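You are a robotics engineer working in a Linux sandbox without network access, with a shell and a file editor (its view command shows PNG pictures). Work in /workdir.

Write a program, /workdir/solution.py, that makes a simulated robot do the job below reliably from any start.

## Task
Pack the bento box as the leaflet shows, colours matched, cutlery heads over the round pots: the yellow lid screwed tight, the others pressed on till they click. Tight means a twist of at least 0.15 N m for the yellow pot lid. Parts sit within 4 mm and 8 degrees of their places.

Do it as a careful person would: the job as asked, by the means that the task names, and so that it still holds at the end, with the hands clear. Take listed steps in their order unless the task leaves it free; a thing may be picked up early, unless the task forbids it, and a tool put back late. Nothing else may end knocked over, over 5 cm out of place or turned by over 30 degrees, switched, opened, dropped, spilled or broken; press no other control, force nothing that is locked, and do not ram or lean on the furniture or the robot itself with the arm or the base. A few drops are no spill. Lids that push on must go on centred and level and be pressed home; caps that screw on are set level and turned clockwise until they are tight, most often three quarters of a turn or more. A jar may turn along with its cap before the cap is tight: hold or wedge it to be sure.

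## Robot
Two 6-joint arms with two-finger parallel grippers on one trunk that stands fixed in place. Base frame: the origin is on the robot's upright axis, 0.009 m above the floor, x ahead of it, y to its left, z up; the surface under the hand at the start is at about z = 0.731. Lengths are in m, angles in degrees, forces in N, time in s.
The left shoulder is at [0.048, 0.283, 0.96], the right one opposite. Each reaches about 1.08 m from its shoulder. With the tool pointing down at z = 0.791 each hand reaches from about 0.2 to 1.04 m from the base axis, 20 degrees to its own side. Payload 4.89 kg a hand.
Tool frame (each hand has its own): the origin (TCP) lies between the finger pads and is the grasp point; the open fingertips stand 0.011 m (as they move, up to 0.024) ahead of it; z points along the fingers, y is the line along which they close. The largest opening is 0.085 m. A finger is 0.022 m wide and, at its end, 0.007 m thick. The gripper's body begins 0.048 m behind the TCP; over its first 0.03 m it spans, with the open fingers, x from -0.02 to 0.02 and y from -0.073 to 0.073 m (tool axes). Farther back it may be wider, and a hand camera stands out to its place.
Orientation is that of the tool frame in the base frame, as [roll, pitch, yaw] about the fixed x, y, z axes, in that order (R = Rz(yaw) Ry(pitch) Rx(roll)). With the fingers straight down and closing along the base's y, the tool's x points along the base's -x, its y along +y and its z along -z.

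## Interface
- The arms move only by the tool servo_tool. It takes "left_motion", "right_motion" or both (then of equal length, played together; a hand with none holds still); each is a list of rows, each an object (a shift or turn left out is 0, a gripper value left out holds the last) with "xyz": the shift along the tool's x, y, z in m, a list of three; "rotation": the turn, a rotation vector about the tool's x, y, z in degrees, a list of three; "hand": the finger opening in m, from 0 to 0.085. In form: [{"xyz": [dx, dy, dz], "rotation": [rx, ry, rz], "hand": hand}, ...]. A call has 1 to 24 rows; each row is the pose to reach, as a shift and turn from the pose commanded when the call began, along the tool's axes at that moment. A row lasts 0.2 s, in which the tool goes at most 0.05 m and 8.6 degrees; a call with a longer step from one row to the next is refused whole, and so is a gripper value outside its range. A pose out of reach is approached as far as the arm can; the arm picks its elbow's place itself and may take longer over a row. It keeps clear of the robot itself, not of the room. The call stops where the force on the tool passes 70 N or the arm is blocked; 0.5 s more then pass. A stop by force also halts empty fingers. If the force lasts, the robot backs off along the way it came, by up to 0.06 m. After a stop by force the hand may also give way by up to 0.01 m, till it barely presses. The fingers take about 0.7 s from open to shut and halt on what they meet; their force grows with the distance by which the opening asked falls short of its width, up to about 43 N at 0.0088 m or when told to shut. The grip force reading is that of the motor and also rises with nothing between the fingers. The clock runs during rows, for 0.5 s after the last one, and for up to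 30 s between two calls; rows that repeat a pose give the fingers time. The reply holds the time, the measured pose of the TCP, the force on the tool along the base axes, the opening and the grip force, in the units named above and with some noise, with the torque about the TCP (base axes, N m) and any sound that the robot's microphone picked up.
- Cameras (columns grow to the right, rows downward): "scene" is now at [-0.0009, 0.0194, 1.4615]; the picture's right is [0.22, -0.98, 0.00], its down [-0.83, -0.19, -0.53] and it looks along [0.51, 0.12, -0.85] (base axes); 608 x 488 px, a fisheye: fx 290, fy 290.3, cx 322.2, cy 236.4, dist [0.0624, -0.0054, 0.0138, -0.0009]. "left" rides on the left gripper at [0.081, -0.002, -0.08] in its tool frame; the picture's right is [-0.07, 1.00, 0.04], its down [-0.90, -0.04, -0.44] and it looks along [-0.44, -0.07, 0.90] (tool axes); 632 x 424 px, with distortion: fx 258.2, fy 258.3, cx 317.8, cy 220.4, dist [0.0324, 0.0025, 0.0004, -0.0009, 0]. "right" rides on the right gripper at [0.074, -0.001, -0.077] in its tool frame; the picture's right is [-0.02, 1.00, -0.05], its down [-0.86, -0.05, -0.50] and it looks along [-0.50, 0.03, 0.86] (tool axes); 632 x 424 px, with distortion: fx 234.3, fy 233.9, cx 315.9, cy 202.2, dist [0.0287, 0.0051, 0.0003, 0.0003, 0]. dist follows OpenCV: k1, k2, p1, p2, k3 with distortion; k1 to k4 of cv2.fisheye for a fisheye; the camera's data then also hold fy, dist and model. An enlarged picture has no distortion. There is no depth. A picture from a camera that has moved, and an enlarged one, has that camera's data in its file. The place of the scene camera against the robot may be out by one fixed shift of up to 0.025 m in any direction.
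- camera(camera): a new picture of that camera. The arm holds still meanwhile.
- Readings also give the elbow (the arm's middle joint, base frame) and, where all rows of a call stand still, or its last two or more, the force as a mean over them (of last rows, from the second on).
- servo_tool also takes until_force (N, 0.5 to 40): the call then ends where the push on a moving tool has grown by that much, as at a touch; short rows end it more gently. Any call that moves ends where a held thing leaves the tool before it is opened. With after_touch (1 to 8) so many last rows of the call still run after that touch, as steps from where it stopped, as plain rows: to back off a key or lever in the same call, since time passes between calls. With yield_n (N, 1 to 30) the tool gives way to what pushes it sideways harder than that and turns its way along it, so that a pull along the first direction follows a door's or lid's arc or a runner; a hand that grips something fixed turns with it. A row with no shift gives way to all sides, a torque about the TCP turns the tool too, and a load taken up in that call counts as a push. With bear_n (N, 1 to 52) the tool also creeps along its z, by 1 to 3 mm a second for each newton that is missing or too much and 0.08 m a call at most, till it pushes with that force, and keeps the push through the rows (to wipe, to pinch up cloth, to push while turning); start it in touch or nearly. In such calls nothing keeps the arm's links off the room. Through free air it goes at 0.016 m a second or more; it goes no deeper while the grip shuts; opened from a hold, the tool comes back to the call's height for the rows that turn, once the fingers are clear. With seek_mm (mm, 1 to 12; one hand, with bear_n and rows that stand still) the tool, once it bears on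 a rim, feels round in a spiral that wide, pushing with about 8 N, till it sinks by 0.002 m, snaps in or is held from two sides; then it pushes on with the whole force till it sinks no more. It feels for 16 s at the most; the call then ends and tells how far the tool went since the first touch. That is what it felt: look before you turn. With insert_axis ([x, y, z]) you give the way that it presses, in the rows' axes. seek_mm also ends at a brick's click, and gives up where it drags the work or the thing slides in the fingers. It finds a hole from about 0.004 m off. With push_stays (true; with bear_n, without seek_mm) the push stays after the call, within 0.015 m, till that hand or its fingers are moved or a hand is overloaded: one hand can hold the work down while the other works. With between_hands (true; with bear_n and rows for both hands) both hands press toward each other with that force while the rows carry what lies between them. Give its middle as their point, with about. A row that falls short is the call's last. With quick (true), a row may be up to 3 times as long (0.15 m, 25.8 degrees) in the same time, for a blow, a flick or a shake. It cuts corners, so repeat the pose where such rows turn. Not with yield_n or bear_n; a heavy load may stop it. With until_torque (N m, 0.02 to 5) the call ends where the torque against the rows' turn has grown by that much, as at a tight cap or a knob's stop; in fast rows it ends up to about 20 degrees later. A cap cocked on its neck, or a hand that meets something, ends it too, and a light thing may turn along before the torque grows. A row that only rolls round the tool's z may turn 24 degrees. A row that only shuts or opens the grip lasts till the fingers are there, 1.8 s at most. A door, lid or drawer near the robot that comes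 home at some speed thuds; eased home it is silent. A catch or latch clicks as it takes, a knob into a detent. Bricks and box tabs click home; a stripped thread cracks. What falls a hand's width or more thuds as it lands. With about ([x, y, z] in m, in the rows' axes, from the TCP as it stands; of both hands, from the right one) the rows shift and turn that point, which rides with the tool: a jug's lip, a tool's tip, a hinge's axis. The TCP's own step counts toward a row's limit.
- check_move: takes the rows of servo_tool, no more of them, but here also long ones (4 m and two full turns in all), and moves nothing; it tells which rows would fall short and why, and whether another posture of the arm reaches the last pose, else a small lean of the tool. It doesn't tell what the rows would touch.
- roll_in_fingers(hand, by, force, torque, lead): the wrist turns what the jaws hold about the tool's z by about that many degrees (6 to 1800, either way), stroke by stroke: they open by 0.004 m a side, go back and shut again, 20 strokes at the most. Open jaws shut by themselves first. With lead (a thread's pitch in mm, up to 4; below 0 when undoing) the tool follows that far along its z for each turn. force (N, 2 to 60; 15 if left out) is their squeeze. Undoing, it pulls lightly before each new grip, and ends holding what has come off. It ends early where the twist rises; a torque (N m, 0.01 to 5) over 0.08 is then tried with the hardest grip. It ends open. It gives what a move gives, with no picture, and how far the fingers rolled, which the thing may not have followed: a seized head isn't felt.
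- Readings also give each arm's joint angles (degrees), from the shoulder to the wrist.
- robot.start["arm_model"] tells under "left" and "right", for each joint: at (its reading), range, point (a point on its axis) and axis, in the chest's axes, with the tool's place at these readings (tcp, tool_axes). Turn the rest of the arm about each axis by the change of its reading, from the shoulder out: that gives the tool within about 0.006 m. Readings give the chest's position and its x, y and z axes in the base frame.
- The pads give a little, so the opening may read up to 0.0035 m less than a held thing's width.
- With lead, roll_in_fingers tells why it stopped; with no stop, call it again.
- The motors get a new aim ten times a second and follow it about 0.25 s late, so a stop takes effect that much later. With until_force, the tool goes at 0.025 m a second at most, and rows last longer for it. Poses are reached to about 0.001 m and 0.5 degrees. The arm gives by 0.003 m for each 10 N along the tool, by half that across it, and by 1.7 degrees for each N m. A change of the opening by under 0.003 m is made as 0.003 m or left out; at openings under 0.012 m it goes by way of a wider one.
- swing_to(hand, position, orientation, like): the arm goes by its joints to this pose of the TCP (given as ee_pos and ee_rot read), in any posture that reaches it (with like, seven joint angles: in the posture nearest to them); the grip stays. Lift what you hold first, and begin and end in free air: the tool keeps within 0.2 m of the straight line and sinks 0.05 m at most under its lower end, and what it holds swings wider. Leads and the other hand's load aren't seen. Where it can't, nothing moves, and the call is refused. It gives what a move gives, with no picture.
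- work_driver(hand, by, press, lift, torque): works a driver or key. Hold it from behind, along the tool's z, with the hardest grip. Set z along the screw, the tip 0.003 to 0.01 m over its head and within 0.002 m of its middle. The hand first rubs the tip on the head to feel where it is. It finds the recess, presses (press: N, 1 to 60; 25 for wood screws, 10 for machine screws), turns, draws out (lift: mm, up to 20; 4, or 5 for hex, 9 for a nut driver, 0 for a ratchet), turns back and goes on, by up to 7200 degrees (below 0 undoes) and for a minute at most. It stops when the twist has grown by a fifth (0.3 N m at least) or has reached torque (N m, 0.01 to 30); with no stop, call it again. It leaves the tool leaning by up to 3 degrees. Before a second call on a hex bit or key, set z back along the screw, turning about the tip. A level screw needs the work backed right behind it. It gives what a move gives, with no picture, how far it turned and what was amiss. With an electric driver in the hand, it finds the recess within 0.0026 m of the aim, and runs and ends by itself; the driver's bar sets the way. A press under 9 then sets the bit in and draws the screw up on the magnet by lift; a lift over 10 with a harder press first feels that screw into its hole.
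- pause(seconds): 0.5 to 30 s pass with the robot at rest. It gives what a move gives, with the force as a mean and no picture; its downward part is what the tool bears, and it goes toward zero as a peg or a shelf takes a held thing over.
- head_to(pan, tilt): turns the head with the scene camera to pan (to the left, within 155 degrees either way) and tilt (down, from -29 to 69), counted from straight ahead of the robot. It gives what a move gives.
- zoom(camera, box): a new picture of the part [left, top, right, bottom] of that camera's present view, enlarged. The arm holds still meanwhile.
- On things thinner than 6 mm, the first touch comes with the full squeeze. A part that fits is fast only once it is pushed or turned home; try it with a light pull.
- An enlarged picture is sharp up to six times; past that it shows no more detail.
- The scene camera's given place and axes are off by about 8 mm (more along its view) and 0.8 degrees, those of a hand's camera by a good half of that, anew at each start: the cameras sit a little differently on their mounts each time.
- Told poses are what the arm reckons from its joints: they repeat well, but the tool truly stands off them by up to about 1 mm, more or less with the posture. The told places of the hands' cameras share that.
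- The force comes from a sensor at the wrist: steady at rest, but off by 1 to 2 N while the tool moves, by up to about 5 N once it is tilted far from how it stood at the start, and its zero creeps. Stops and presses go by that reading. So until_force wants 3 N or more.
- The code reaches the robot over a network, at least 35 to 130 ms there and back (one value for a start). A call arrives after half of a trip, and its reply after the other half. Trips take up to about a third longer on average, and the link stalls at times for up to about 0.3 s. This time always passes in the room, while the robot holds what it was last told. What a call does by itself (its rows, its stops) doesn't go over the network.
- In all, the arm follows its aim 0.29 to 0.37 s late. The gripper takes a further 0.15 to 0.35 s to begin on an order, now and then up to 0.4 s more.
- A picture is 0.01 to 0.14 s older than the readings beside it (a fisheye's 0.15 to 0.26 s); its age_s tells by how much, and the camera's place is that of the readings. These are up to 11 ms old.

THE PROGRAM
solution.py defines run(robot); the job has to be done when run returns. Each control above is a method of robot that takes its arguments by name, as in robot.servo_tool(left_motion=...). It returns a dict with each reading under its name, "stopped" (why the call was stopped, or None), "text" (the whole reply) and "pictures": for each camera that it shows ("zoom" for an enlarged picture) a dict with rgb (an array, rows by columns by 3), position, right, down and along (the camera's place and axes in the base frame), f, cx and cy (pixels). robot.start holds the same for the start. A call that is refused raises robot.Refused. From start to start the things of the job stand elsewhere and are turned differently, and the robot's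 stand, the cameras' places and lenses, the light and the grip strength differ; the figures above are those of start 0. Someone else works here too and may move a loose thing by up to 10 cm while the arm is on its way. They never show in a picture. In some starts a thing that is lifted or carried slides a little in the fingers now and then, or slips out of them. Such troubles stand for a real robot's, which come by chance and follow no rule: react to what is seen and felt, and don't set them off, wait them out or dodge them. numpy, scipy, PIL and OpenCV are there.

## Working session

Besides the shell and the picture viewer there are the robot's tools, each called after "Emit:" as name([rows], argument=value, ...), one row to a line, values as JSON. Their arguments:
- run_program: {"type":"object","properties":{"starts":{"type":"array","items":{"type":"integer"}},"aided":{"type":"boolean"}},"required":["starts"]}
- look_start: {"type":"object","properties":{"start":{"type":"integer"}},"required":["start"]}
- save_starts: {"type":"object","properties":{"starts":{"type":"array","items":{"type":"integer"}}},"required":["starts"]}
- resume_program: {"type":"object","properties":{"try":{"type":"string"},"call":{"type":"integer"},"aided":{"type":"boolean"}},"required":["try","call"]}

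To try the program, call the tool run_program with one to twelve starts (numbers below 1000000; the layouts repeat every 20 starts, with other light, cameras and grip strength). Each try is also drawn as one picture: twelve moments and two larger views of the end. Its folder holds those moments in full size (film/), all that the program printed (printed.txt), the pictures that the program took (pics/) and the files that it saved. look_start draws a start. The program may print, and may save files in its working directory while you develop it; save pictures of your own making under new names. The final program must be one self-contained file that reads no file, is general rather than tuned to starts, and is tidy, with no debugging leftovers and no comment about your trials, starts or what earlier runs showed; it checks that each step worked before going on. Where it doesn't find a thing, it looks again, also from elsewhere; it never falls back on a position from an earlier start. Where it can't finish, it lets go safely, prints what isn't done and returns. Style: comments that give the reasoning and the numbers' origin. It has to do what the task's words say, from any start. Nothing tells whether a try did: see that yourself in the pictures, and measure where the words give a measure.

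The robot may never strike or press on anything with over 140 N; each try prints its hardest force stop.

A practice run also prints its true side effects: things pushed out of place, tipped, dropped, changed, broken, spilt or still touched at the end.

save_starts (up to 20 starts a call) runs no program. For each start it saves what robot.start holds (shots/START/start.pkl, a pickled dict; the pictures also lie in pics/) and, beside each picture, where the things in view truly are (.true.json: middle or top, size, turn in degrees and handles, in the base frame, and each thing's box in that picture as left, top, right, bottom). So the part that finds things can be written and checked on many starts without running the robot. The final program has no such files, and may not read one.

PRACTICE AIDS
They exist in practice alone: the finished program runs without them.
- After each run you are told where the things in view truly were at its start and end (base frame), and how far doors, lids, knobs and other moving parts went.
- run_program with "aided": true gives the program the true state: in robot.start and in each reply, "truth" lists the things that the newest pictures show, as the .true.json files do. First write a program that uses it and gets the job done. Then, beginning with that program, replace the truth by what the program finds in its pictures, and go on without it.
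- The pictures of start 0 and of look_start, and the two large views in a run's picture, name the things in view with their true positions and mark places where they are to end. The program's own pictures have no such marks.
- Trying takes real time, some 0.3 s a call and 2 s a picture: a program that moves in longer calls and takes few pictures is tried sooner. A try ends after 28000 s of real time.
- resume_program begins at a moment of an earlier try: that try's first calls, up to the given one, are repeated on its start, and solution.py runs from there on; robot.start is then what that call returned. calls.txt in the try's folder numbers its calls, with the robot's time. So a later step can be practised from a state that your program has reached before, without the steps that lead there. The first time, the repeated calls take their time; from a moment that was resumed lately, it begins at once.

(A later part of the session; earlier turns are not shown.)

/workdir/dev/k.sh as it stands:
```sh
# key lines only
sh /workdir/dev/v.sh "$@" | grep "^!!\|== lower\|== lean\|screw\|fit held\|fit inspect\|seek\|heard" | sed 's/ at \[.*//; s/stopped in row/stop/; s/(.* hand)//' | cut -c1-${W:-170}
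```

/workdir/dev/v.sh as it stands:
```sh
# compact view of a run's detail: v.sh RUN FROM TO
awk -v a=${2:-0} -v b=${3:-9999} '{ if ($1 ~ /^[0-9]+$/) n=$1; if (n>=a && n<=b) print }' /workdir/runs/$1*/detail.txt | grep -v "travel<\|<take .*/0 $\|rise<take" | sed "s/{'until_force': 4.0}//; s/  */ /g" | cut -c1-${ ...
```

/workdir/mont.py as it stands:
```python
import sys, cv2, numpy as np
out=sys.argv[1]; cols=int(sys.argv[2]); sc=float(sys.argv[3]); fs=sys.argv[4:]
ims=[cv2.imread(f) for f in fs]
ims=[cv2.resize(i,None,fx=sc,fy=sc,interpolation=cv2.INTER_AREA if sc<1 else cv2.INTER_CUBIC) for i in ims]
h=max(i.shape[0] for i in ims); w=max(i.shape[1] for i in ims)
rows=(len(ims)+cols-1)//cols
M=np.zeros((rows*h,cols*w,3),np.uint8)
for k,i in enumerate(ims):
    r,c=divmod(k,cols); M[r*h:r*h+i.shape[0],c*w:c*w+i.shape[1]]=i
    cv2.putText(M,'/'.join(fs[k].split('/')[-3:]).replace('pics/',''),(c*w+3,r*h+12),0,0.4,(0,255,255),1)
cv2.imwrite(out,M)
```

Emit:
run_program(starts=[9,5,4,7])

```text
start 9: the program ran to its end; ended at 333 s after 143 calls; force stops 0; side effects: bento divider0 is still touched; picture: runs/020_start9/film.png
truly, at the start (base frame, m): bento box middle [0.649, -0.123, 0.771], turned -98.0 degrees; ice pack middle [0.48, 0.03, 0.758], turned -161.0 degrees; divider middle [0.463, -0.553, 0.763], turned -74.0 degrees; divider middle [0.431, -0.562, 0.763], turned -74.0 degrees; lettuce tub middle [0.784, -0.225, 0.755], turned -91.0 degrees; mince tub middle [0.699, -0.356, 0.755], turned -72.0 degrees; salsa pot middle [0.442, -0.354, 0.755], turned -75.0 degrees; dressing pot middle [0.705, -0.429, 0.755], turned 114.0 degrees; travel fork middle [0.459, -0.161, 0.742], turned -115.0 degrees; travel spoon middle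 [0.478, 0.338, 0.742], turned -81.0 degrees; cutlery rest middle [0.53, 0.232, 0.744], turned -116.0 degrees; green tub lid middle [0.519, -0.319, 0.743], turned 10.0 degrees; brown tub lid middle [0.541, -0.406, 0.743], turned -79.0 degrees; red pot lid middle [0.863, -0.432, 0.743], turned -157.0 degrees; yellow pot lid middle [0.593, -0.595, 0.743], turned -141.0 degrees; bento lid middle [0.736, 0.219, 0.754], turned -123.0 degrees
truly, at the end (base frame, m): bento box middle [0.651, -0.122, 0.771], turned -96.0 degrees; ice pack middle [0.65, -0.123, 0.762], turned -96.0 degrees; divider middle [0.656, -0.067, 0.827], turned 84.0 degrees; divider middle [0.645, -0.177, 0.762], turned 84.0 degrees; lettuce tub middle [0.784, -0.225, 0.755], turned -91.0 degrees; mince tub middle [0.699, -0.356, 0.755], turned -72.0 degrees; salsa pot middle [0.442, -0.354, 0.755], turned -75.0 degrees; dressing pot middle [0.705, -0.429, 0.755], turned 114.0 degrees; travel fork middle [0.459, -0.161, 0.742], turned -115.0 degrees; travel spoon middle [0.478, 0.338, 0.742], turned -81.0 degrees; cutlery rest middle [0.53, 0.232, 0.744], turned -116.0 degrees; green tub lid middle [0.519, -0.319, 0.743], turned 10.0 degrees; brown tub lid middle [0.541, -0.406, 0.743], turned -79.0 degrees; red pot lid middle [0.863, -0.432, 0.743], turned -157.0 degrees; bento lid middle [0.736, 0.219, 0.754], turned -123.0 degrees; leaflet middle [0.957, -0.178, 0.87], turned -100.0 degrees
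the divider does not go in
left: [['divider'], ['lettuce tub', 'mince tub', 'salsa pot', 'dressing pot'], ['green lid', 'brown lid', 'red lid', 'yellow lid'], ['cutlery rest'], ['spoon', 'fork'], ['box lid']] calls 143 cpu 30

start 5: the program ran to its end; ended at 114 s after 54 calls; force stops 0; side effects: none; picture: runs/020_start5/film.png
truly, at the start (base frame, m): bento box middle [0.493, 0.083, 0.777], turned -100.0 degrees; ice pack middle [0.317, 0.048, 0.762], turned 4.0 degrees; divider middle [0.673, 0.099, 0.768], turned -111.0 degrees; divider middle [0.638, 0.112, 0.768], turned -111.0 degrees; lettuce tub middle [0.434, -0.171, 0.759], turned -175.0 degrees; mince tub middle [0.627, -0.139, 0.759], turned -131.0 degrees; salsa pot middle [0.377, -0.251, 0.759], turned 175.0 degrees; dressing pot middle [0.572, -0.288, 0.759], turned -53.0 degrees; travel fork middle [0.351, 0.226, 0.744], turned 86.0 degrees; travel spoon middle [0.433, 0.355, 0.744], turned 83.0 degrees; cutlery rest middle [0.534, 0.378, 0.747], turned -101.0 degrees; green tub lid middle [0.47, -0.298, 0.745], turned -32.0 degrees; brown tub lid middle [0.378, -0.398, 0.745], turned 33.0 degrees; red pot lid middle [0.713, -0.354, 0.745], turned -32.0 degrees; yellow pot lid middle [0.624, -0.469, 0.745], turned -151.0 degrees; bento lid middle [0.731, 0.38, 0.758], turned 79.0 degrees
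truly, at the end (base frame, m): bento box middle [0.493, 0.083, 0.777], turned -100.0 degrees; ice pack middle [0.315, 0.048, 0.762], turned 4.0 degrees; divider middle [0.673, 0.099, 0.768], turned -111.0 degrees; divider middle [0.638, 0.112, 0.768], turned -111.0 degrees; lettuce tub middle [0.434, -0.171, 0.759], turned -175.0 degrees; mince tub middle [0.627, -0.139, 0.759], turned -131.0 degrees; salsa pot middle [0.377, -0.251, 0.759], turned 175.0 degrees; dressing pot middle [0.572, -0.288, 0.759], turned -53.0 degrees; travel fork middle [0.351, 0.226, 0.744], turned 86.0 degrees; travel spoon middle [0.433, 0.355, 0.744], turned 83.0 degrees; cutlery rest middle [0.534, 0.378, 0.747], turned -101.0 degrees; green tub lid middle [0.47, -0.298, 0.745], turned -32.0 degrees; brown tub lid middle [0.378, -0.398, 0.745], turned 33.0 degrees; red pot lid middle [0.713, -0.354, 0.745], turned -32.0 degrees; yellow pot lid middle [0.624, -0.469, 0.745], turned -151.0 degrees; bento lid middle [0.731, 0.38, 0.758], turned 79.0 degrees
the ice pack slipped in the fingers
left: [['ice pack'], ['divider', 'divider'], ['lettuce tub', 'mince tub', 'salsa pot', 'dressing pot'], ['green lid', 'brown lid', 'red lid', 'yellow lid'], ['cutlery rest'], ['spoon', 'fork'], ['box lid']] calls 54 cpu 12

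start 4: the program ran to its end; ended at 1010 s after 548 calls; force stops 0; side effects: none; picture: runs/020_start4/film.png
truly, at the start (base frame, m): bento box middle [0.589, 0.079, 0.783], turned 105.0 degrees; ice pack middle [0.451, 0.013, 0.768], turned 21.0 degrees; divider middle [0.74, -0.12, 0.774], turned 88.0 degrees; divider middle [0.777, -0.121, 0.774], turned 88.0 degrees; lettuce tub middle [0.615, -0.111, 0.765], turned 60.0 degrees; mince tub middle [0.542, -0.211, 0.765], turned -15.0 degrees; salsa pot middle [0.768, 0.03, 0.765], turned 77.0 degrees; dressing pot middle [0.556, -0.428, 0.765], turned 49.0 degrees; travel fork middle [0.386, 0.455, 0.751], turned -84.0 degrees; travel spoon middle [0.399, 0.23, 0.751], turned 101.0 degrees; cutlery rest middle [0.529, 0.363, 0.753], turned -99.0 degrees; green tub lid middle [0.746, -0.262, 0.752], turned -85.0 degrees; brown tub lid middle [0.646, -0.238, 0.752], turned 178.0 degrees; red pot lid middle [0.527, -0.342, 0.752], turned 41.0 degrees; yellow pot lid middle [0.467, -0.116, 0.752], turned 91.0 degrees; bento lid middle [0.717, 0.413, 0.764], turned -1.0 degrees
truly, at the end (base frame, m): bento box middle [0.595, 0.075, 0.783], turned 104.0 degrees; ice pack middle [0.594, 0.075, 0.773], turned 104.0 degrees; divider middle [0.609, 0.017, 0.773], turned -75.0 degrees; divider middle [0.58, 0.132, 0.773], turned -76.0 degrees; lettuce tub middle [0.567, 0.006, 0.77], turned -76.0 degrees; salsa pot middle [0.538, 0.122, 0.77], turned 90.0 degrees; travel fork middle [0.582, 0.072, 0.807], turned 104.0 degrees; travel spoon middle [0.609, 0.08, 0.807], turned 105.0 degrees; cutlery rest middle [0.595, 0.077, 0.802], turned 104.0 degrees; bento lid middle [0.595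, 0.075, 0.83], turned -76.0 degrees
the brown lid is not where it was seen
left: [] calls 548 cpu 49

start 7: the program ran to its end; ended at 306 s after 133 calls; force stops 0; side effects: bento divider0 is still touched; picture: runs/020_start7/film.png
truly, at the start (base frame, m): bento box middle [0.543, 0.033, 0.785], turned 168.0 degrees; ice pack middle [0.355, 0.044, 0.77], turned 168.0 degrees; divider middle [0.352, -0.171, 0.776], turned -39.0 degrees; divider middle [0.329, -0.199, 0.776], turned -39.0 degrees; lettuce tub middle [0.55, -0.16, 0.767], turned 96.0 degrees; mince tub middle [0.717, -0.189, 0.767], turned -68.0 degrees; salsa pot middle [0.339, -0.429, 0.767], turned 164.0 degrees; dressing pot middle [0.43, -0.31, 0.767], turned -25.0 degrees; travel fork middle [0.343, 0.447, 0.753], turned -92.0 degrees; travel spoon middle [0.345, 0.263, 0.753], turned -104.0 degrees; cutlery rest middle [0.44, 0.3, 0.755], turned -91.0 degrees; green tub lid middle [0.53, -0.308, 0.754], turned 78.0 degrees; brown tub lid middle [0.454, -0.16, 0.754], turned -10.0 degrees; red pot lid middle [0.629, -0.287, 0.754], turned -143.0 degrees; yellow pot lid middle [0.619, -0.413, 0.754], turned 4.0 degrees; bento lid middle [0.588, 0.308, 0.766], turned -98.0 degrees
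truly, at the end (base frame, m): bento box middle [0.595, -0.026, 0.785], turned 167.0 degrees; ice pack middle [0.596, -0.026, 0.775], turned 167.0 degrees; divider middle [0.539, -0.012, 0.849], turned -13.0 degrees; divider middle [0.329, -0.199, 0.776], turned -39.0 degrees; lettuce tub middle [0.55, -0.16, 0.767], turned 96.0 degrees; mince tub middle [0.717, -0.189, 0.767], turned -68.0 degrees; salsa pot middle [0.339, -0.429, 0.767], turned 164.0 degrees; dressing pot middle [0.43, -0.31, 0.767], turned -25.0 degrees; travel fork middle [0.343, 0.447, 0.753], turned -92.0 degrees; travel spoon middle [0.345, 0.263, 0.753], turned -104.0 degrees; cutlery rest middle [0.44, 0.3, 0.755], turned -91.0 degrees; green tub lid middle [0.53, -0.308, 0.754], turned 78.0 degrees; brown tub lid middle [0.454, -0.16, 0.754], turned -10.0 degrees; red pot lid middle [0.629, -0.287, 0.754], turned -143.0 degrees; yellow pot lid middle [0.619, -0.413, 0.754], turned 4.0 degrees; bento lid middle [0.588, 0.308, 0.766], turned -98.0 degrees
the views of the box do not agree; looking again
the box is not where it seemed to be; looking again
the box is not where it seemed to be; looking again
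the divider does not go in
left: [['divider', 'divider'], ['lettuce tub', 'mince tub', 'salsa pot', 'dressing pot'], ['green lid', 'brown lid', 'red lid', 'yellow lid'], ['cutlery rest'], ['spoon', 'fork'], ['box lid']] calls 133 cpu 25
```

```bash
cd /workdir; sed -i 's#/workdir/runs/$1\*/#/workdir/runs/${1%_*}_start$(echo $1 | grep -q _ \&\& echo ${1\#*_} || echo "*")/#' dev/v.sh; cat dev/v.sh; W=200 sh dev/v.sh 020_9 52 105 | sed 's/stopped in row/stop/'; echo; tail -12 runs/020_start5/detail.txt | cut -c1-260
```

```text
# compact view of a run's detail: v.sh RUN FROM TO
awk -v a=${2:-0} -v b=${3:-9999} '{ if ($1 ~ /^[0-9]+$/) n=$1; if (n>=a && n<=b) print }' /workdir/runs/${1%_*}_start$(echo $1 | grep -q _ && echo ${1#*_} || echo "*")/detail.txt | grep -v "travel<\|<take .*/0 $\|rise<take" | sed "s/{'until_force': 4.0}//; s/  */ /g" | cut -c1-${W:-260}
52 l move<rise<lift 5 p [479.6 29.6 862.1] [179.8 0.2 108.6] F [0.2 -0.2 -0.9] T [0.05 0.06 0.00] w 22.0/41 
 54 fit find_box box 1.00 d [-0.2 0.4 0.1] [0.0 0.0 0.1] at [649.1 -123.3 737.7] -98.2
 55 fit held ice pack 0.82 d [0.5 -0.1 0.0] [0.0 -0.1 -0.0] at [649.0 -124.0 814.1] 171.6
 55 fit held ice pack 0.82 d [0.8 -0.1 0.1] [0.0 -0.5 -0.0] at [648.8 -124.0 814.2] 171.6
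56 l move<set_in 2 p [650.6 -124.0 861.7] [-179.8 0.2 171.6] F [-0.6 0.2 -0.9] T [-0.03 -0.06 0.01] w 22.0/42 
57 l feel<lower<set_in 2 p [649.6 -123.8 853.4] [179.7 0.2 171.6] F [0.1 -0.1 -0.3] T [0.03 0.03 0.02] w 22.0/43 
58 l feel<lower<set_in 24 p [648.9 -124.0 818.0] [179.7 0.2 171.6] F [0.1 -0.3 -0.9] T [0.05 0.02 0.01] w 22.0/42 
59 l feel<lower<set_in 22 p [649.5 -123.7 788.2] [179.7 0.3 171.6] F [0.3 0.1 0.6] T [-0.02 -0.03 0.00] w 22.0/42 stop 22 
== lower ice pack True off [0.2 -0.3 -0.1] [-0.3 -0.2 0.2]
60 l fingers<let_go 2 p [649.6 -123.6 788.2] [-179.8 -0.2 171.6] F [-0.2 0.2 0.0] T [-0.01 -0.02 0.00] w 25.6/0 
61 l move<rise<withdraw<let_go 5 p [649.8 -123.7 803.0] [-179.8 -0.2 171.6] F [0.4 -0.1 -0.4] T [0.03 0.06 0.00] w 25.6/0 
62 l move<rise<withdraw<let_go 4 p [649.6 -123.8 847.4] [-179.8 -0.2 171.6] F [-0.1 0.0 -0.4] T [0.00 0.00 -0.01] w 25.6/0 
 65 fit find_box box 0.99 d [-0.2 0.0 0.1] [0.0 0.0 -0.0] at [649.2 -123.1 737.7] -98.2
66 l move<inspect 2 p [655.3 -124.0 877.5] [179.9 0.0 172.0] F [0.1 0.0 0.2] T [-0.01 0.03 -0.01] w 85.2/0 
 67 fit inspect ice pack 0.87 d [-0.3 -0.2 0.3] [0.1 0.7 -0.2] at [648.9 -123.3 741.6] -8.4
 67 fit inspect ice pack 0.86 d [0.1 -0.3 0.0] [0.0 0.0 -0.2] at [649.2 -123.4 741.3] -8.4
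==== state 67 left [['divider', 'divider']] cpu 29
 70 search divider [1.00 0.81] [430.4 -561.9 742.7] 105.7
 72 search divider [1.00 0.62 0.58] [430.3 -562.0 742.4] 105.7
== approach divider [430.3 -562.0 742.7] 105.7 merit 8.3 room 10.5
 75 fit take divider 1.00 d [-0.3 -0.2 -0.9] [0.0 0.0 0.0] at [430.6 -562.2 741.8] 105.7
77 r fingers<grips<take 2 p [430.1 -561.7 791.0] [-180.0 -0.1 106.0] F [0.5 0.0 -0.3] T [0.00 0.08 0.02] w 3.6/38 
78 r move<rise<lift 5 p [430.2 -561.8 811.0] [-180.0 -0.1 106.0] F [1.2 -0.1 -1.0] T [0.03 0.16 -0.02] w 3.6/37 
79 r move<rise<lift 5 p [430.2 -562.3 862.8] [-180.0 -0.1 106.0] F [0.1 0.4 -0.9] T [-0.05 0.01 -0.02] w 3.6/37 
 82 fit find_box box 1.00 d [0.4 -0.3 0.1] [0.0 0.0 -0.1] at [648.9 -123.5 737.7] -98.3
 83 fit held divider 1.00 d [-0.2 -0.2 0.0] [-0.0 0.0 -0.2] at [646.7 -138.7 814.5] -98.4
 83 fit held divider 1.00 d [-0.4 -0.2 -0.2] [-0.0 0.4 -0.2] at [646.7 -138.4 814.3] -98.4
84 r move<set_in 3 p [641.2 -178.4 863.8] [179.9 -0.4 -98.2] F [0.6 0.4 -0.2] T [-0.05 0.10 -0.01] w 3.6/37 
85 r feel<lower<set_in 2 p [641.5 -177.1 855.5] [179.9 -0.4 -98.2] F [0.4 0.3 -0.4] T [-0.04 0.04 -0.01] w 3.6/37 
86 r feel<lower<set_in 24 p [641.9 -177.9 820.0] [179.9 -0.4 -98.2] F [0.7 -0.3 0.7] T [0.04 0.11 0.00] w 3.6/37 
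87 r feel<lower<set_in 22 p [641.9 -177.8 790.1] [179.9 -0.1 -98.2] F [0.1 0.3 0.3] T [-0.05 -0.01 0.01] w 3.6/38 stop 22 
== lower divider True off [0.0 -0.7 -0.5] [-0.1 0.1 0.1]
88 r fingers<let_go 2 p [641.9 -177.8 790.1] [179.9 -0.1 -98.2] F [0.2 -0.1 -0.4] T [0.00 0.02 0.00] w 14.0/0 
89 r move<rise<withdraw<let_go 5 p [641.5 -177.9 804.9] [179.9 -0.1 -98.2] F [0.2 0.4 -0.9] T [-0.05 0.02 -0.02] w 14.0/0 
90 r move<rise<withdraw<let_go 4 p [641.3 -177.7 848.0] [-179.9 -0.1 -98.2] F [-0.2 -0.5 -0.8] T [0.07 -0.03 -0.01] w 14.0/0 
 93 fit find_box box 0.92 d [0.3 0.3 -0.1] [0.0 0.0 0.1] at [649.2 -123.8 737.5] -98.2
94 r move<inspect 2 p [647.2 -135.1 877.6] [-179.8 -0.1 -98.2] F [0.2 -0.6 -0.7] T [0.08 0.01 -0.01] w 85.2/0 
 95 fit inspect divider 1.00 d [0.4 0.5 2.5] [0.6 1.5 -0.1] at [642.0 -177.9 743.8] -98.4
 95 fit inspect divider 0.89 d [-0.4 0.3 0.0] [0.0 0.0 -0.2] at [641.8 -177.1 741.3] -98.4
==== state 95 left [['divider']] cpu 29
 98 search divider [1.00 0.81] [462.6 -553.0 742.6] 105.7
 100 search divider [0.98 0.69 0.67] [462.3 -552.9 742.2] 105.7
== approach divider [462.3 -552.9 742.7] 105.7 merit 8.3 room 26.1
 103 fit take divider 0.98 d [-0.2 -0.3 -0.8] [0.0 0.0 0.0] at [462.6 -553.0 741.8] 105.7
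105 r fingers<grips<take 2 p [462.0 -553.0 790.7] [-180.0 0.0 105.6] F [0.2 0.0 -0.4] T [0.01 0.03 0.00] w 3.6/38 

44 l move<travel<approach 5  p [317.0 47.3 858.9] [-180.0 0.1 94.5] F [0.2 0.4 0.7] T [-0.04 0.03 0.01] w 85.2/0 
    45 search ice pack [0.90 0.61] [317.3 47.4 739.5] 94.5
== approach ice pack [317.3 47.4 739.3] 94.5 merit 8.1 room 15.4
46 l move<take 2  p [316.9 47.4 858.9] [-180.0 0.1 94.5] F [0.0 0.0 0.8] T [0.01 0.01 0.01] w 37.2/0 
47 l feel<take 10 {'until_force': 4.0} p [317.3 47.0 813.3] [-180.0 0.1 94.5] F [-0.4 0.8 0.8] T [-0.11 -0.03 0.01] w 37.2/0 
    48 fit take ice pack 0.89 d [0.4 -0.0 0.2] [0.0 0.0 -0.0] at [317.2 47.7 739.4] 94.5
49 l feel<take 9 {'until_force': 4.0} p [317.1 47.1 789.1] [-180.0 0.1 94.5] F [-0.6 0.3 0.3] T [-0.03 -0.08 0.01] w 37.2/0 
50 l fingers<grips<take 2  p [317.0 47.1 789.1] [-180.0 0.1 94.5] F [-0.1 0.2 0.4] T [-0.11 -0.01 0.00] w 25.2/32 
51 l move<rise<lift 5  p [317.5 47.0 808.6] [-180.0 0.1 94.5] F [0.0 0.7 -1.2] T [-0.08 0.01 -0.01] w 25.2/32 
52 l move<rise<lift 6  p [317.1 47.3 869.3] [179.9 0.2 94.5] F [-0.2 0.4 -0.3] T [-0.05 -0.01 -0.01] w 13.3/0 stopped in row 5 (left hand): the held thing left the tool; the commanded pose is now the measured one
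!!!! 52 the ice pack slipped in the fingers
!!!! 54 left: [['ice pack'], ['divider', 'divider'], ['lettuce tub', 'mince tub', 'salsa pot', 'dressing pot'], ['green lid', 'brown lid', 'red lid', 'yellow lid'], ['cutlery rest'], ['spoon', 'fork'], ['box lid']] calls 54 cpu 12
```

```bash
cd /workdir; W=230 sh dev/v.sh 020_9 108 143 | sed 's/stopped in row/stop/; s/the [a-z]* tool went since the first touch//; s/<lower<set_in//' | grep -v "move<set_in"; echo;  W=230 sh dev/v.sh 020_7 75 118 | sed 's/stopped in row/stop/; s/the [a-z]* tool went since the first touch//; s/<lower<set_in//' | grep -v "move<\|search"; python3 mont.py /tmp/m.png 3 0.85 runs/020_start9/dbg/{110,111,119}.jpg runs/020_start7/dbg/{0[89]*,10*}.jpg; ls runs/020_start7/dbg/*.jpg | tail -16 | xargs -n1 basename | tr '\n' ' '
```

```text
 110 fit find_box box 1.00 d [-0.2 -0.1 0.2] [0.0 0.0 -0.0] at [649.1 -123.5 737.8] -98.2
 111 fit held divider 0.82 d [0.2 -0.2 -0.1] [0.1 -0.0 0.1] at [646.6 -139.1 814.4] -98.1
 111 fit held divider 0.82 d [0.8 -0.2 -2.3] [0.0 0.3 -0.1] at [646.5 -139.8 812.2] -98.3
113 r feel 2 p [657.1 -70.1 854.9] [-180.0 0.1 -98.2] F [-0.1 0.1 -0.5] T [-0.01 -0.01 0.00] w 3.6/37 
114 r feel 24 p [657.4 -69.9 833.3] [-180.0 0.2 -98.2] F [0.4 -0.2 1.2] T [0.08 0.04 -0.01] w 3.6/37 stop 18 
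115 r bear 8 {'bear_n': 8, 'seek_mm': 2} p [656.9 -72.3 794.5] [179.9 -0.1 -98.0] F [0.4 0.6 0.8] T [-0.07 0.07 0.00] w 3.6/37 : [-0.0007, -0.0024, -0.0386] | stop 8 
== lower divider False off [2.6 -0.1 -5.1] [-0.0 0.1 -0.3]
 118 fit find_box box 1.00 d [0.4 0.2 0.0] [0.0 0.0 0.1] at [649.2 -124.0 737.6] -98.1
 119 fit held divider 0.81 d [0.2 -0.2 -0.1] [0.1 -0.0 0.0] at [646.7 -139.6 814.6] -97.9
 119 fit held divider 0.82 d [0.4 -0.1 -2.2] [0.0 0.6 -0.1] at [646.7 -139.8 812.6] -98.0
121 r feel 2 p [658.1 -70.0 855.4] [179.9 -0.1 -98.0] F [0.5 0.0 0.3] T [-0.01 0.07 -0.01] w 3.6/38 
122 r feel 24 p [658.1 -69.9 833.5] [179.9 0.0 -98.0] F [0.5 -0.2 1.3] T [0.08 0.03 -0.01] w 3.6/37 stop 18 
123 r bear 8 {'bear_n': 8, 'seek_mm': 2} p [656.4 -71.6 794.6] [179.6 -0.3 -97.8] F [0.4 -0.3 0.6] T [0.02 0.07 0.00] w 3.6/37 : [-0.0017, -0.0016, -0.0386] | stop 8 
== lower divider False off [1.7 0.8 -5.1] [-0.3 0.3 -0.4]
 126 fit find_box box 1.00 d [0.1 -0.0 0.1] [0.0 0.0 0.3] at [649.1 -124.1 737.7] -97.8
 127 fit held divider 0.86 d [0.3 0.2 -0.1] [0.0 -0.0 -0.2] at [646.8 -140.3 814.5] -97.9
 127 fit held divider 0.86 d [0.7 0.2 0.8] [0.0 1.2 -0.2] at [646.7 -140.7 815.3] -97.9
129 r feel 2 p [657.3 -69.9 855.2] [179.6 0.0 -97.8] F [0.4 -0.4 0.0] T [0.07 0.05 -0.01] w 3.6/38 
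130 r feel 24 p [657.2 -69.9 819.4] [179.6 0.0 -97.8] F [0.4 -0.4 -0.4] T [0.05 0.05 0.01] w 3.6/37 
131 r feel 22 p [657.4 -69.6 794.8] [179.6 -0.1 -97.8] F [0.1 -0.6 0.0] T [0.04 0.03 0.00] w 3.6/37 stop 20 
132 r bear 8 {'bear_n': 8, 'seek_mm': 2} p [656.2 -67.2 794.5] [180.0 -0.1 -97.5] F [-1.4 -1.5 6.7] T [0.09 0.04 0.01] w 3.6/38 : [-0.0011, 0.0022, -0.0001]
== lower divider False off [-2.4 1.1 -5.0] [0.2 0.1 -0.2]
 135 fit find_box box 1.00 d [-2.7 1.0 0.0] [0.0 0.0 0.7] at [650.5 -121.5 737.6] -97.1
 136 fit held divider 0.81 d [0.1 -0.1 -0.0] [0.0 -0.0 0.0] at [646.3 -140.7 815.0] -97.7
 136 fit held divider 0.82 d [0.5 -0.1 -0.9] [0.0 0.1 -0.1] at [646.2 -141.1 814.1] -97.8
138 r feel 2 p [658.1 -66.7 855.7] [179.6 0.2 -97.1] F [0.1 0.2 -0.4] T [-0.03 0.01 0.00] w 3.6/37 
139 r feel 24 p [657.9 -66.9 854.7] [179.6 0.1 -97.1] F [0.8 -0.1 0.0] T [-0.08 0.09 0.00] w 3.6/38 stop 4 (
140 r bear 8 {'bear_n': 8, 'seek_mm': 2} p [657.7 -68.1 832.3] [-179.8 -0.3 -96.7] F [1.7 -0.1 7.3] T [-0.22 0.04 0.22] w 3.6/37 : [-0.0007, -0.0014, -0.0009]
== lower divider False off [1.0 0.1 -42.7] [0.4 0.3 -0.3]
!!!! 141 the divider does not go in
!!!! 143 left: [['divider'], ['lettuce tub', 'mince tub', 'salsa pot', 'dressing pot'], ['green lid', 'brown lid', 'red lid', 'yellow lid'], ['cutlery rest'], ['spoon', 'fork'], ['box lid']] calls 143 cpu 30

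75 l feel 24 p [597.0 -25.6 801.4] [180.0 0.0 -103.6] F [-0.3 0.3 -0.3] T [-0.05 -0.01 0.02] w 24.4/36 
76 l feel 3 p [596.8 -25.6 799.6] [-180.0 0.0 -104.1] F [0.1 -0.7 1.5] T [0.22 0.00 0.03] w 24.4/36 stop 3 (
== lower ice pack True off [-0.2 -0.0 0.2] [-0.0 0.0 0.2]
77 l fingers<let_go 2 p [596.7 -25.6 799.6] [-180.0 0.0 -104.1] F [-0.1 -0.7 1.2] T [0.10 0.01 0.01] w 27.5/0 
 82 fit find_box box 0.88 d [-0.2 -0.1 -0.2] [0.0 0.0 -0.0] at [596.7 -25.9 747.5] 166.1
 84 fit inspect ice pack 0.87 d [-1.1 -0.5 -1.0] [-0.8 -0.2 -0.1] at [596.4 -24.7 750.8] -104.1
 84 fit inspect ice pack 0.80 d [-0.3 -0.1 0.0] [0.0 0.0 -0.1] at [596.6 -25.6 751.8] -104.0
==== state 84 left [['divider', 'divider']] cpu 24
== approach divider [351.9 -170.8 753.3] 140.7 merit 8.5 room 12.1
 92 fit take divider 1.00 d [-0.4 -0.1 -0.6] [0.0 0.0 0.1] at [352.3 -170.9 752.7] 140.8
94 r fingers<grips<take 2 p [352.2 -170.3 804.7] [-180.0 0.0 140.6] F [0.0 -0.2 1.0] T [0.00 -0.02 0.00] w 4.0/32 
 98 fit find_box box 0.99 d [-0.7 -0.4 0.3] [0.0 0.0 0.0] at [597.4 -25.7 748.0] 166.1
 99 fit held divider 0.90 d [-0.1 -0.0 0.0] [0.1 0.0 0.1] at [571.3 -19.3 831.9] 166.5
 99 fit held divider 0.95 d [0.4 0.2 2.4] [0.0 0.2 0.0] at [570.8 -19.3 834.2] 166.4
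101 r feel 2 p [539.5 -10.9 872.6] [-179.7 -0.2 166.3] F [0.0 0.2 0.9] T [-0.02 -0.01 0.00] w 4.0/32 
102 r feel 24 p [539.9 -10.7 837.6] [-179.7 -0.2 166.3] F [0.0 -0.1 1.0] T [0.00 -0.03 0.02] w 4.0/32 
103 r feel 24 p [540.0 -10.7 803.9] [179.8 -0.1 166.3] F [-0.7 -0.1 3.3] T [0.00 -0.13 -0.02] w 4.0/32 
104 r feel 3 p [540.1 -10.7 803.8] [179.8 -0.1 166.3] F [-0.2 0.2 1.9] T [-0.01 -0.11 0.01] w 4.0/32 stop 2 (
105 r bear 8 {'bear_n': 8, 'seek_mm': 2} p [538.1 -11.3 803.1] [179.7 0.2 166.8] F [1.5 -1.3 10.9] T [0.06 0.42 -0.04] w 4.0/32 : [-0.0016, -0.0007, -0.0005]
== lower divider False off [1.9 -0.6 -2.3] [-0.3 -0.4 -0.6]
 108 fit find_box box 0.99 d [1.6 -0.1 0.2] [0.0 0.0 0.6] at [595.9 -25.3 748.0] 166.7
 109 fit held divider 0.95 d [-0.1 -0.2 0.0] [0.0 0.0 0.0] at [571.8 -20.3 831.2] 165.9
 109 fit held divider 0.89 d [0.5 -0.0 2.3] [0.0 0.0 -0.0] at [571.2 -20.3 833.5] 165.8
111 r feel 2 p [537.4 -12.4 873.2] [179.8 -0.3 166.8] F [0.2 -0.2 0.8] T [0.02 0.03 0.02] w 4.0/32 
112 r feel 24 p [538.3 -11.5 846.1] [179.7 -0.1 166.7] F [0.3 0.3 0.9] T [0.00 0.06 -0.01] w 4.0/32 stop 22 
113 r bear 8 {'bear_n': 8, 'seek_mm': 2} p [538.3 -12.9 803.1] [-179.8 -0.3 166.4] F [0.0 -0.2 0.9] T [0.01 -0.01 0.01] w 4.0/32 : [0.0006, -0.0014, -0.0425] | stop 8
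== lower divider False off [-0.3 -1.3 -2.4] [0.3 0.1 0.4]
 116 fit find_box box 1.00 d [0.1 0.5 0.3] [0.0 0.0 0.1] at [595.6 -25.8 748.0] 166.8
 117 fit held divider 0.95 d [-0.0 0.1 0.0] [0.0 0.0 0.0] at [570.7 -19.6 831.5] 166.5
 117 fit held divider 0.95 d [-0.0 0.1 0.2] [0.0 0.1 0.0] at [570.7 -19.6 831.7] 166.5
071.jpg 082.jpg 084.jpg 087.jpg 089.jpg 092.jpg 098.jpg 099.jpg 108.jpg 109.jpg 116.jpg 117.jpg 125.jpg 126.jpg 132.jpg 133.jpg 
```

```bash
cd /workdir; grep "^141 \|^10[6-9] " runs/020_start9/detail.txt | cut -c1-150; grep "^131 \|^94 " runs/020_start7/detail.txt | cut -c1-150; sh dev/k.sh 020_4 | grep -v "relax\|bear<screw" | sed 's/<stroke<<genexpr><screw_tight//; s/the [a-z]* tool went since the first touch//' | awk '!/fit inspect/ || !seen[$1]++'; python3 mont.py /tmp/m.png 3 0.8 runs/020_start9/dbg/{083,111}.jpg runs/020_start7/dbg/099.jpg runs/020_start9/dbg/055.jpg runs/019_start0/dbg/{491,340}.jpg
```

```text
106 r move<rise<lift 5  p [462.0 -553.1 811.2] [-179.9 0.0 105.6] F [0.3 0.4 -1.0] T [-0.05 0.03 -0.02] w 3.6/38 
107 r move<rise<lift 5  p [462.5 -553.3 862.5] [-180.0 0.0 105.6] F [0.0 0.0 -0.7] T [0.01 0.00 -0.02] w 3.6/38 
108 r move<travel<find_box<sight 24  p [646.9 -138.8 862.4] [180.0 0.1 -98.1] F [0.1 -0.2 -1.2] T [0.03 0.00 -0.01] w 3.6/38 
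109 r move<travel<find_box<sight 2  p [646.8 -139.0 862.5] [-180.0 0.1 -98.2] F [0.1 -0.4 -1.2] T [0.06 -0.01 0.00] w 3.6/38 
141 r move<set_in 5  p [656.4 -67.1 859.2] [179.5 -0.2 -96.3] F [0.4 -0.3 -0.9] T [0.03 0.04 -0.02] w 3.6/38 
94 r fingers<grips<take 2  p [352.2 -170.3 804.7] [-180.0 0.0 140.6] F [0.0 -0.2 1.0] T [0.00 -0.02 0.00] w 4.0/32 
131 r move<set_in 11  p [539.4 -12.4 882.3] [179.8 -0.6 167.1] F [0.2 0.0 -0.4] T [0.02 0.01 -0.03] w 4.0/32 
 55 fit held ice pack 0.81 d [0.2 0.1 -0.2] [-0.0 -0.0 -0.1]
 55 fit held ice pack 0.81 d [0.2 0.1 -0.5] [-0.0 -0.3 -0.1]
== lower ice pack True off [-0.6 -0.2 0.2] [-0.0 0.0 0.1]
 68 fit inspect ice pack 0.91 d [-1.1 0.5 -1.3] [0.3 0.1 -0.1]
 88 fit held divider 1.00 d [0.2 -0.0 -0.4] [0.0 0.0 -0.1]
 88 fit held divider 1.00 d [0.5 -0.0 -0.9] [0.0 0.2 -0.1]
== lower divider True off [0.3 0.7 0.2] [0.1 -0.2 -0.2]
 101 fit inspect divider 0.98 d [0.2 -0.4 1.9] [0.3 1.8 0.1]
 118 fit held divider 0.91 d [-0.1 -0.1 -0.1] [0.1 0.0 -0.2]
 118 fit held divider 0.88 d [-1.5 -0.1 1.3] [0.1 1.1 -0.2]
122 r bear<lower<set_in 8 {'bear_n': 8, 'seek_mm': 2} p [605.0 23.0 802.2] [-180.0 0.5 104.9] F [0.0 0.0 1.2] T [-0.09 0.04 -0.01] w 4.1/25 the right tool went since the 
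== lower divider True off [1.6 0.3 -0.3] [-0.1 -0.5 0.6]
 130 fit inspect divider 1.00 d [1.4 -0.0 0.2] [0.1 0.6 -0.5]
 144 fit held dressing pot 0.91 d [0.2 0.1 -0.4] [0.0 0.1 -0.0]
 144 fit held dressing pot 0.92 d [1.1 -0.0 -1.6] [-0.0 -0.1 0.0]
== lower dressing pot True off [-0.0 0.3 0.3] [0.1 -0.2 0.2]
 155 fit inspect dressing pot 1.00 d [1.7 1.4 -1.5] [1.7 -2.7 -0.0]
 170 fit held salsa pot 0.80 d [0.1 -0.2 -0.3] [0.0 0.1 0.0]
 170 fit held salsa pot 0.88 d [0.4 -0.2 -0.6] [0.0 0.1 0.0]
== lower salsa pot True off [0.1 -0.2 0.6] [-0.1 -0.0 0.2]
 181 fit inspect salsa pot 1.00 d [-0.1 1.0 -0.0] [0.7 0.6 -0.0]
 196 fit held mince tub 1.00 d [-0.0 -0.0 -0.3] [-0.0 0.0 -0.1]
 196 fit held mince tub 0.97 d [-0.7 0.0 -1.2] [-0.0 0.6 -0.1]
== lower mince tub True off [0.2 0.1 0.1] [0.1 -0.1 0.2]
 207 fit inspect mince tub 1.00 d [-0.5 -0.0 0.4] [-0.2 1.3 -0.2]
 221 fit held lettuce tub 0.95 d [0.1 -0.2 -0.5] [0.0 0.1 -0.1]
 221 fit held lettuce tub 0.94 d [0.5 -0.2 -1.2] [0.0 -0.2 -0.1]
== lower lettuce tub True off [0.2 0.1 0.3] [0.1 -0.1 -0.1]
 232 fit inspect lettuce tub 1.00 d [-0.7 0.8 -0.1] [2.0 2.0 -0.2]
 248 fit held red lid 1.00 d [-0.2 0.0 -0.3] [-0.0 0.1 0.0]
 248 fit held red lid 1.00 d [0.5 0.0 -1.2] [-0.0 1.3 0.0]
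== lower red lid True off [0.0 -0.1 -1.4] [0.1 0.2 -0.2]
== lean red lid 1.0
260 r bear<press_home 8 {'bear_n': 30} p [531.5 123.7 815.6] [179.8 0.2 -165.2] F [-4.6 -3.6 29.4] T [-0.05 0.23 0.00] w 0.0/19 heard: snap
 267 fit inspect red lid 1.00 d [-0.7 -0.1 0.1] [0.3 -0.5 0.0]
 283 fit held yellow lid 1.00 d [-0.4 -0.1 -0.4] [0.0 0.1 -0.0]
 283 fit held yellow lid 0.95 d [0.7 -0.1 -1.8] [-0.0 1.4 -0.0]
== lower yellow lid True off [-0.4 -0.3 -5.4] [-0.0 -0.1 0.1]
288 r screw 8 {'bear_n': 10, 'until_torque': 0.15} p [616.5 146.5 811.9] [179.9 0.1 147.2] F [1.7 1.3 9.3] T [-0.11 0.10 0.02] w 45.6/29 
== lean yellow lid 4.8
298 r screw 24 {'bear_n': 30, 'until_torque': 0.12} p [617.3 148.3 819.2] [178.8 -0.2 107.9] F [2.0 0.4 29.4] T [0.00 -0.03 -0.04] w 0.0/19 
== lean yellow lid 3.3
305 r screw 24 {'bear_n': 30, 'until_torque': 0.12} p [616.4 147.5 818.1] [179.5 0.0 108.4] F [-2.8 -1.0 29.6] T [0.01 0.10 0.04] w 0.0/18 
== lean yellow lid 2.1
312 r screw 24 {'bear_n': 30, 'until_torque': 0.12} p [616.7 147.2 816.7] [178.8 -0.3 108.1] F [1.0 3.2 28.5] T [-0.08 -0.03 0.04] w 0.0/19 
== lean yellow lid 1.2
319 r screw 24 {'bear_n': 30, 'until_torque': 0.12} p [617.1 147.1 816.3] [179.6 -0.1 131.2] F [0.5 -0.9 3.0] T [0.01 0.12 0.00] w 0.0/18 sto
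== lean yellow lid 0.2
326 r screw 24 {'bear_n': 52, 'until_torque': 0.24} p [615.9 146.3 816.1] [-179.7 0.3 -118.0] F [-1.3 -0.2 4.7] T [-0.07 0.08 -0.03] w 0.0/18
 333 fit inspect yellow lid 1.00 d [-2.2 -0.1 0.6] [0.1 -0.1 -0.0]
 349 fit held green lid 0.95 d [-0.0 0.0 -0.1] [-0.0 -0.1 0.0]
 349 fit held green lid 0.93 d [-0.5 0.0 -0.7] [-0.0 -0.4 0.0]
== lower green lid True off [0.5 0.3 -1.2] [0.3 0.2 -0.2]
== lean green lid 1.0
361 r bear<press_home 8 {'bear_n': 30} p [564.2 9.3 815.3] [179.7 -0.1 104.8] F [-6.6 -4.8 31.5] T [-0.16 0.23 -0.02] w 0.0/19 heard: snap
 368 fit inspect green lid 0.99 d [0.2 0.9 -1.1] [1.7 -0.9 0.4]
!!!! 371 the brown lid is not where it was seen
 391 fit held brown lid 0.95 d [-0.1 0.2 -0.1] [0.0 -0.1 0.4]
 391 fit held brown lid 0.95 d [-0.8 0.2 -0.9] [0.0 -0.3 0.4]
395 r bear<lower<set_in 8 {'bear_n': 8, 'seek_mm': 2} p [645.9 29.4 808.3] [179.8 0.1 104.3] F [0.6 0.3 5.8] T [0.00 -0.05 0.07] w 55.9/29 the right tool went since the f
== lower brown lid True off [0.5 -0.3 -1.2] [-0.2 -0.0 -0.3]
== lean brown lid 1.0
404 r bear<press_home 8 {'bear_n': 15} p [646.4 29.6 815.9] [-180.0 -0.2 104.8] F [-1.6 1.2 15.2] T [-0.04 0.11 0.01] w 0.0/19 heard: snap
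 411 fit inspect brown lid 1.00 d [0.1 -0.1 -1.0] [-0.0 0.0 0.7]
 427 fit held cutlery rest 0.98 d [-0.5 0.3 -0.1] [0.0 0.1 -0.1]
 427 fit held cutlery rest 0.98 d [-0.7 0.3 -0.3] [0.0 0.3 -0.1]
== lower cutlery rest True off [0.1 0.2 -0.3] [0.1 -0.0 0.0]
 438 fit inspect cutlery rest 0.98 d [-0.3 -0.2 -0.1] [0.9 0.2 -0.2]
 455 fit held spoon 0.98 d [0.1 0.2 -0.1] [0.0 0.0 0.0]
 455 fit held spoon 1.00 d [0.1 0.2 -0.8] [0.0 0.5 -0.0]
== lower spoon True off [-0.1 -0.3 -1.2] [-0.1 0.1 0.1]
 466 fit inspect spoon 0.92 d [0.4 0.1 1.0] [-1.1 0.2 -0.2]
 483 fit held fork 0.89 d [0.3 -0.3 0.0] [-0.0 0.0 -0.0]
 483 fit held fork 0.90 d [-0.9 -0.2 -1.5] [-0.0 -0.5 -0.1]
487 l bear<lower<set_in 8 {'bear_n': 8, 'seek_mm': 2} p [585.2 49.9 833.6] [-179.8 -1.2 -76.5] F [-1.2 -0.9 7.3] T [-0.13 0.12 0.01] w 11.9/28 the left tool went since th
== lower fork False off [-0.1 -0.9 -4.9] [0.2 1.2 0.8]
 493 fit held fork 0.84 d [-0.5 0.1 -0.4] [-0.0 0.1 -0.1]
 493 fit held fork 0.86 d [-1.7 0.0 0.3] [-0.0 0.2 -0.2]
497 l bear<lower<set_in 8 {'bear_n': 8, 'seek_mm': 2} p [586.7 50.0 833.6] [-179.8 -0.9 -75.7] F [-0.8 1.2 7.3] T [-0.07 0.05 -0.12] w 11.9/29 the left tool went since th
== lower fork False off [-0.3 -1.2 -4.5] [0.2 1.0 -0.0]
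 503 fit held fork 0.83 d [-0.2 0.0 -0.2] [-0.0 0.1 0.0]
 503 fit held fork 0.88 d [-1.2 0.1 -0.6] [0.0 0.9 0.1]
507 l bear<lower<set_in 8 {'bear_n': 8, 'seek_mm': 2} p [586.2 51.0 829.5] [179.9 1.9 -75.9] F [0.5 1.0 2.0] T [-0.17 0.06 0.00] w 11.9/29 the left tool went since the fi
== lower fork True off [-1.3 -0.4 -0.2] [-0.1 -0.9 -0.0]
 516 fit inspect fork 0.98 d [2.0 0.3 -0.2] [-0.7 1.0 0.0]
 530 fit held box lid 0.75 d [0.2 -0.5 0.2] [0.0 -0.0 -0.1]
 530 fit held box lid 0.75 d [0.2 -0.5 0.3] [0.0 0.0 -0.1]
== lower box lid True off [-0.0 -0.0 -1.5] [-0.1 -0.1 -0.1]
== lean box lid 2.5
542 l bear<press_home 8 {'bear_n': 30} p [594.2 74.6 871.6] [179.7 0.1 104.3] F [-5.9 3.6 29.4] T [0.06 0.22 -0.02] w 0.0/19 heard: snap
 547 fit inspect box lid 1.00 d [0.1 -0.5 0.2] [-0.1 0.3 0.1]
!!!! 548 left: [] calls 548 cpu 49
```

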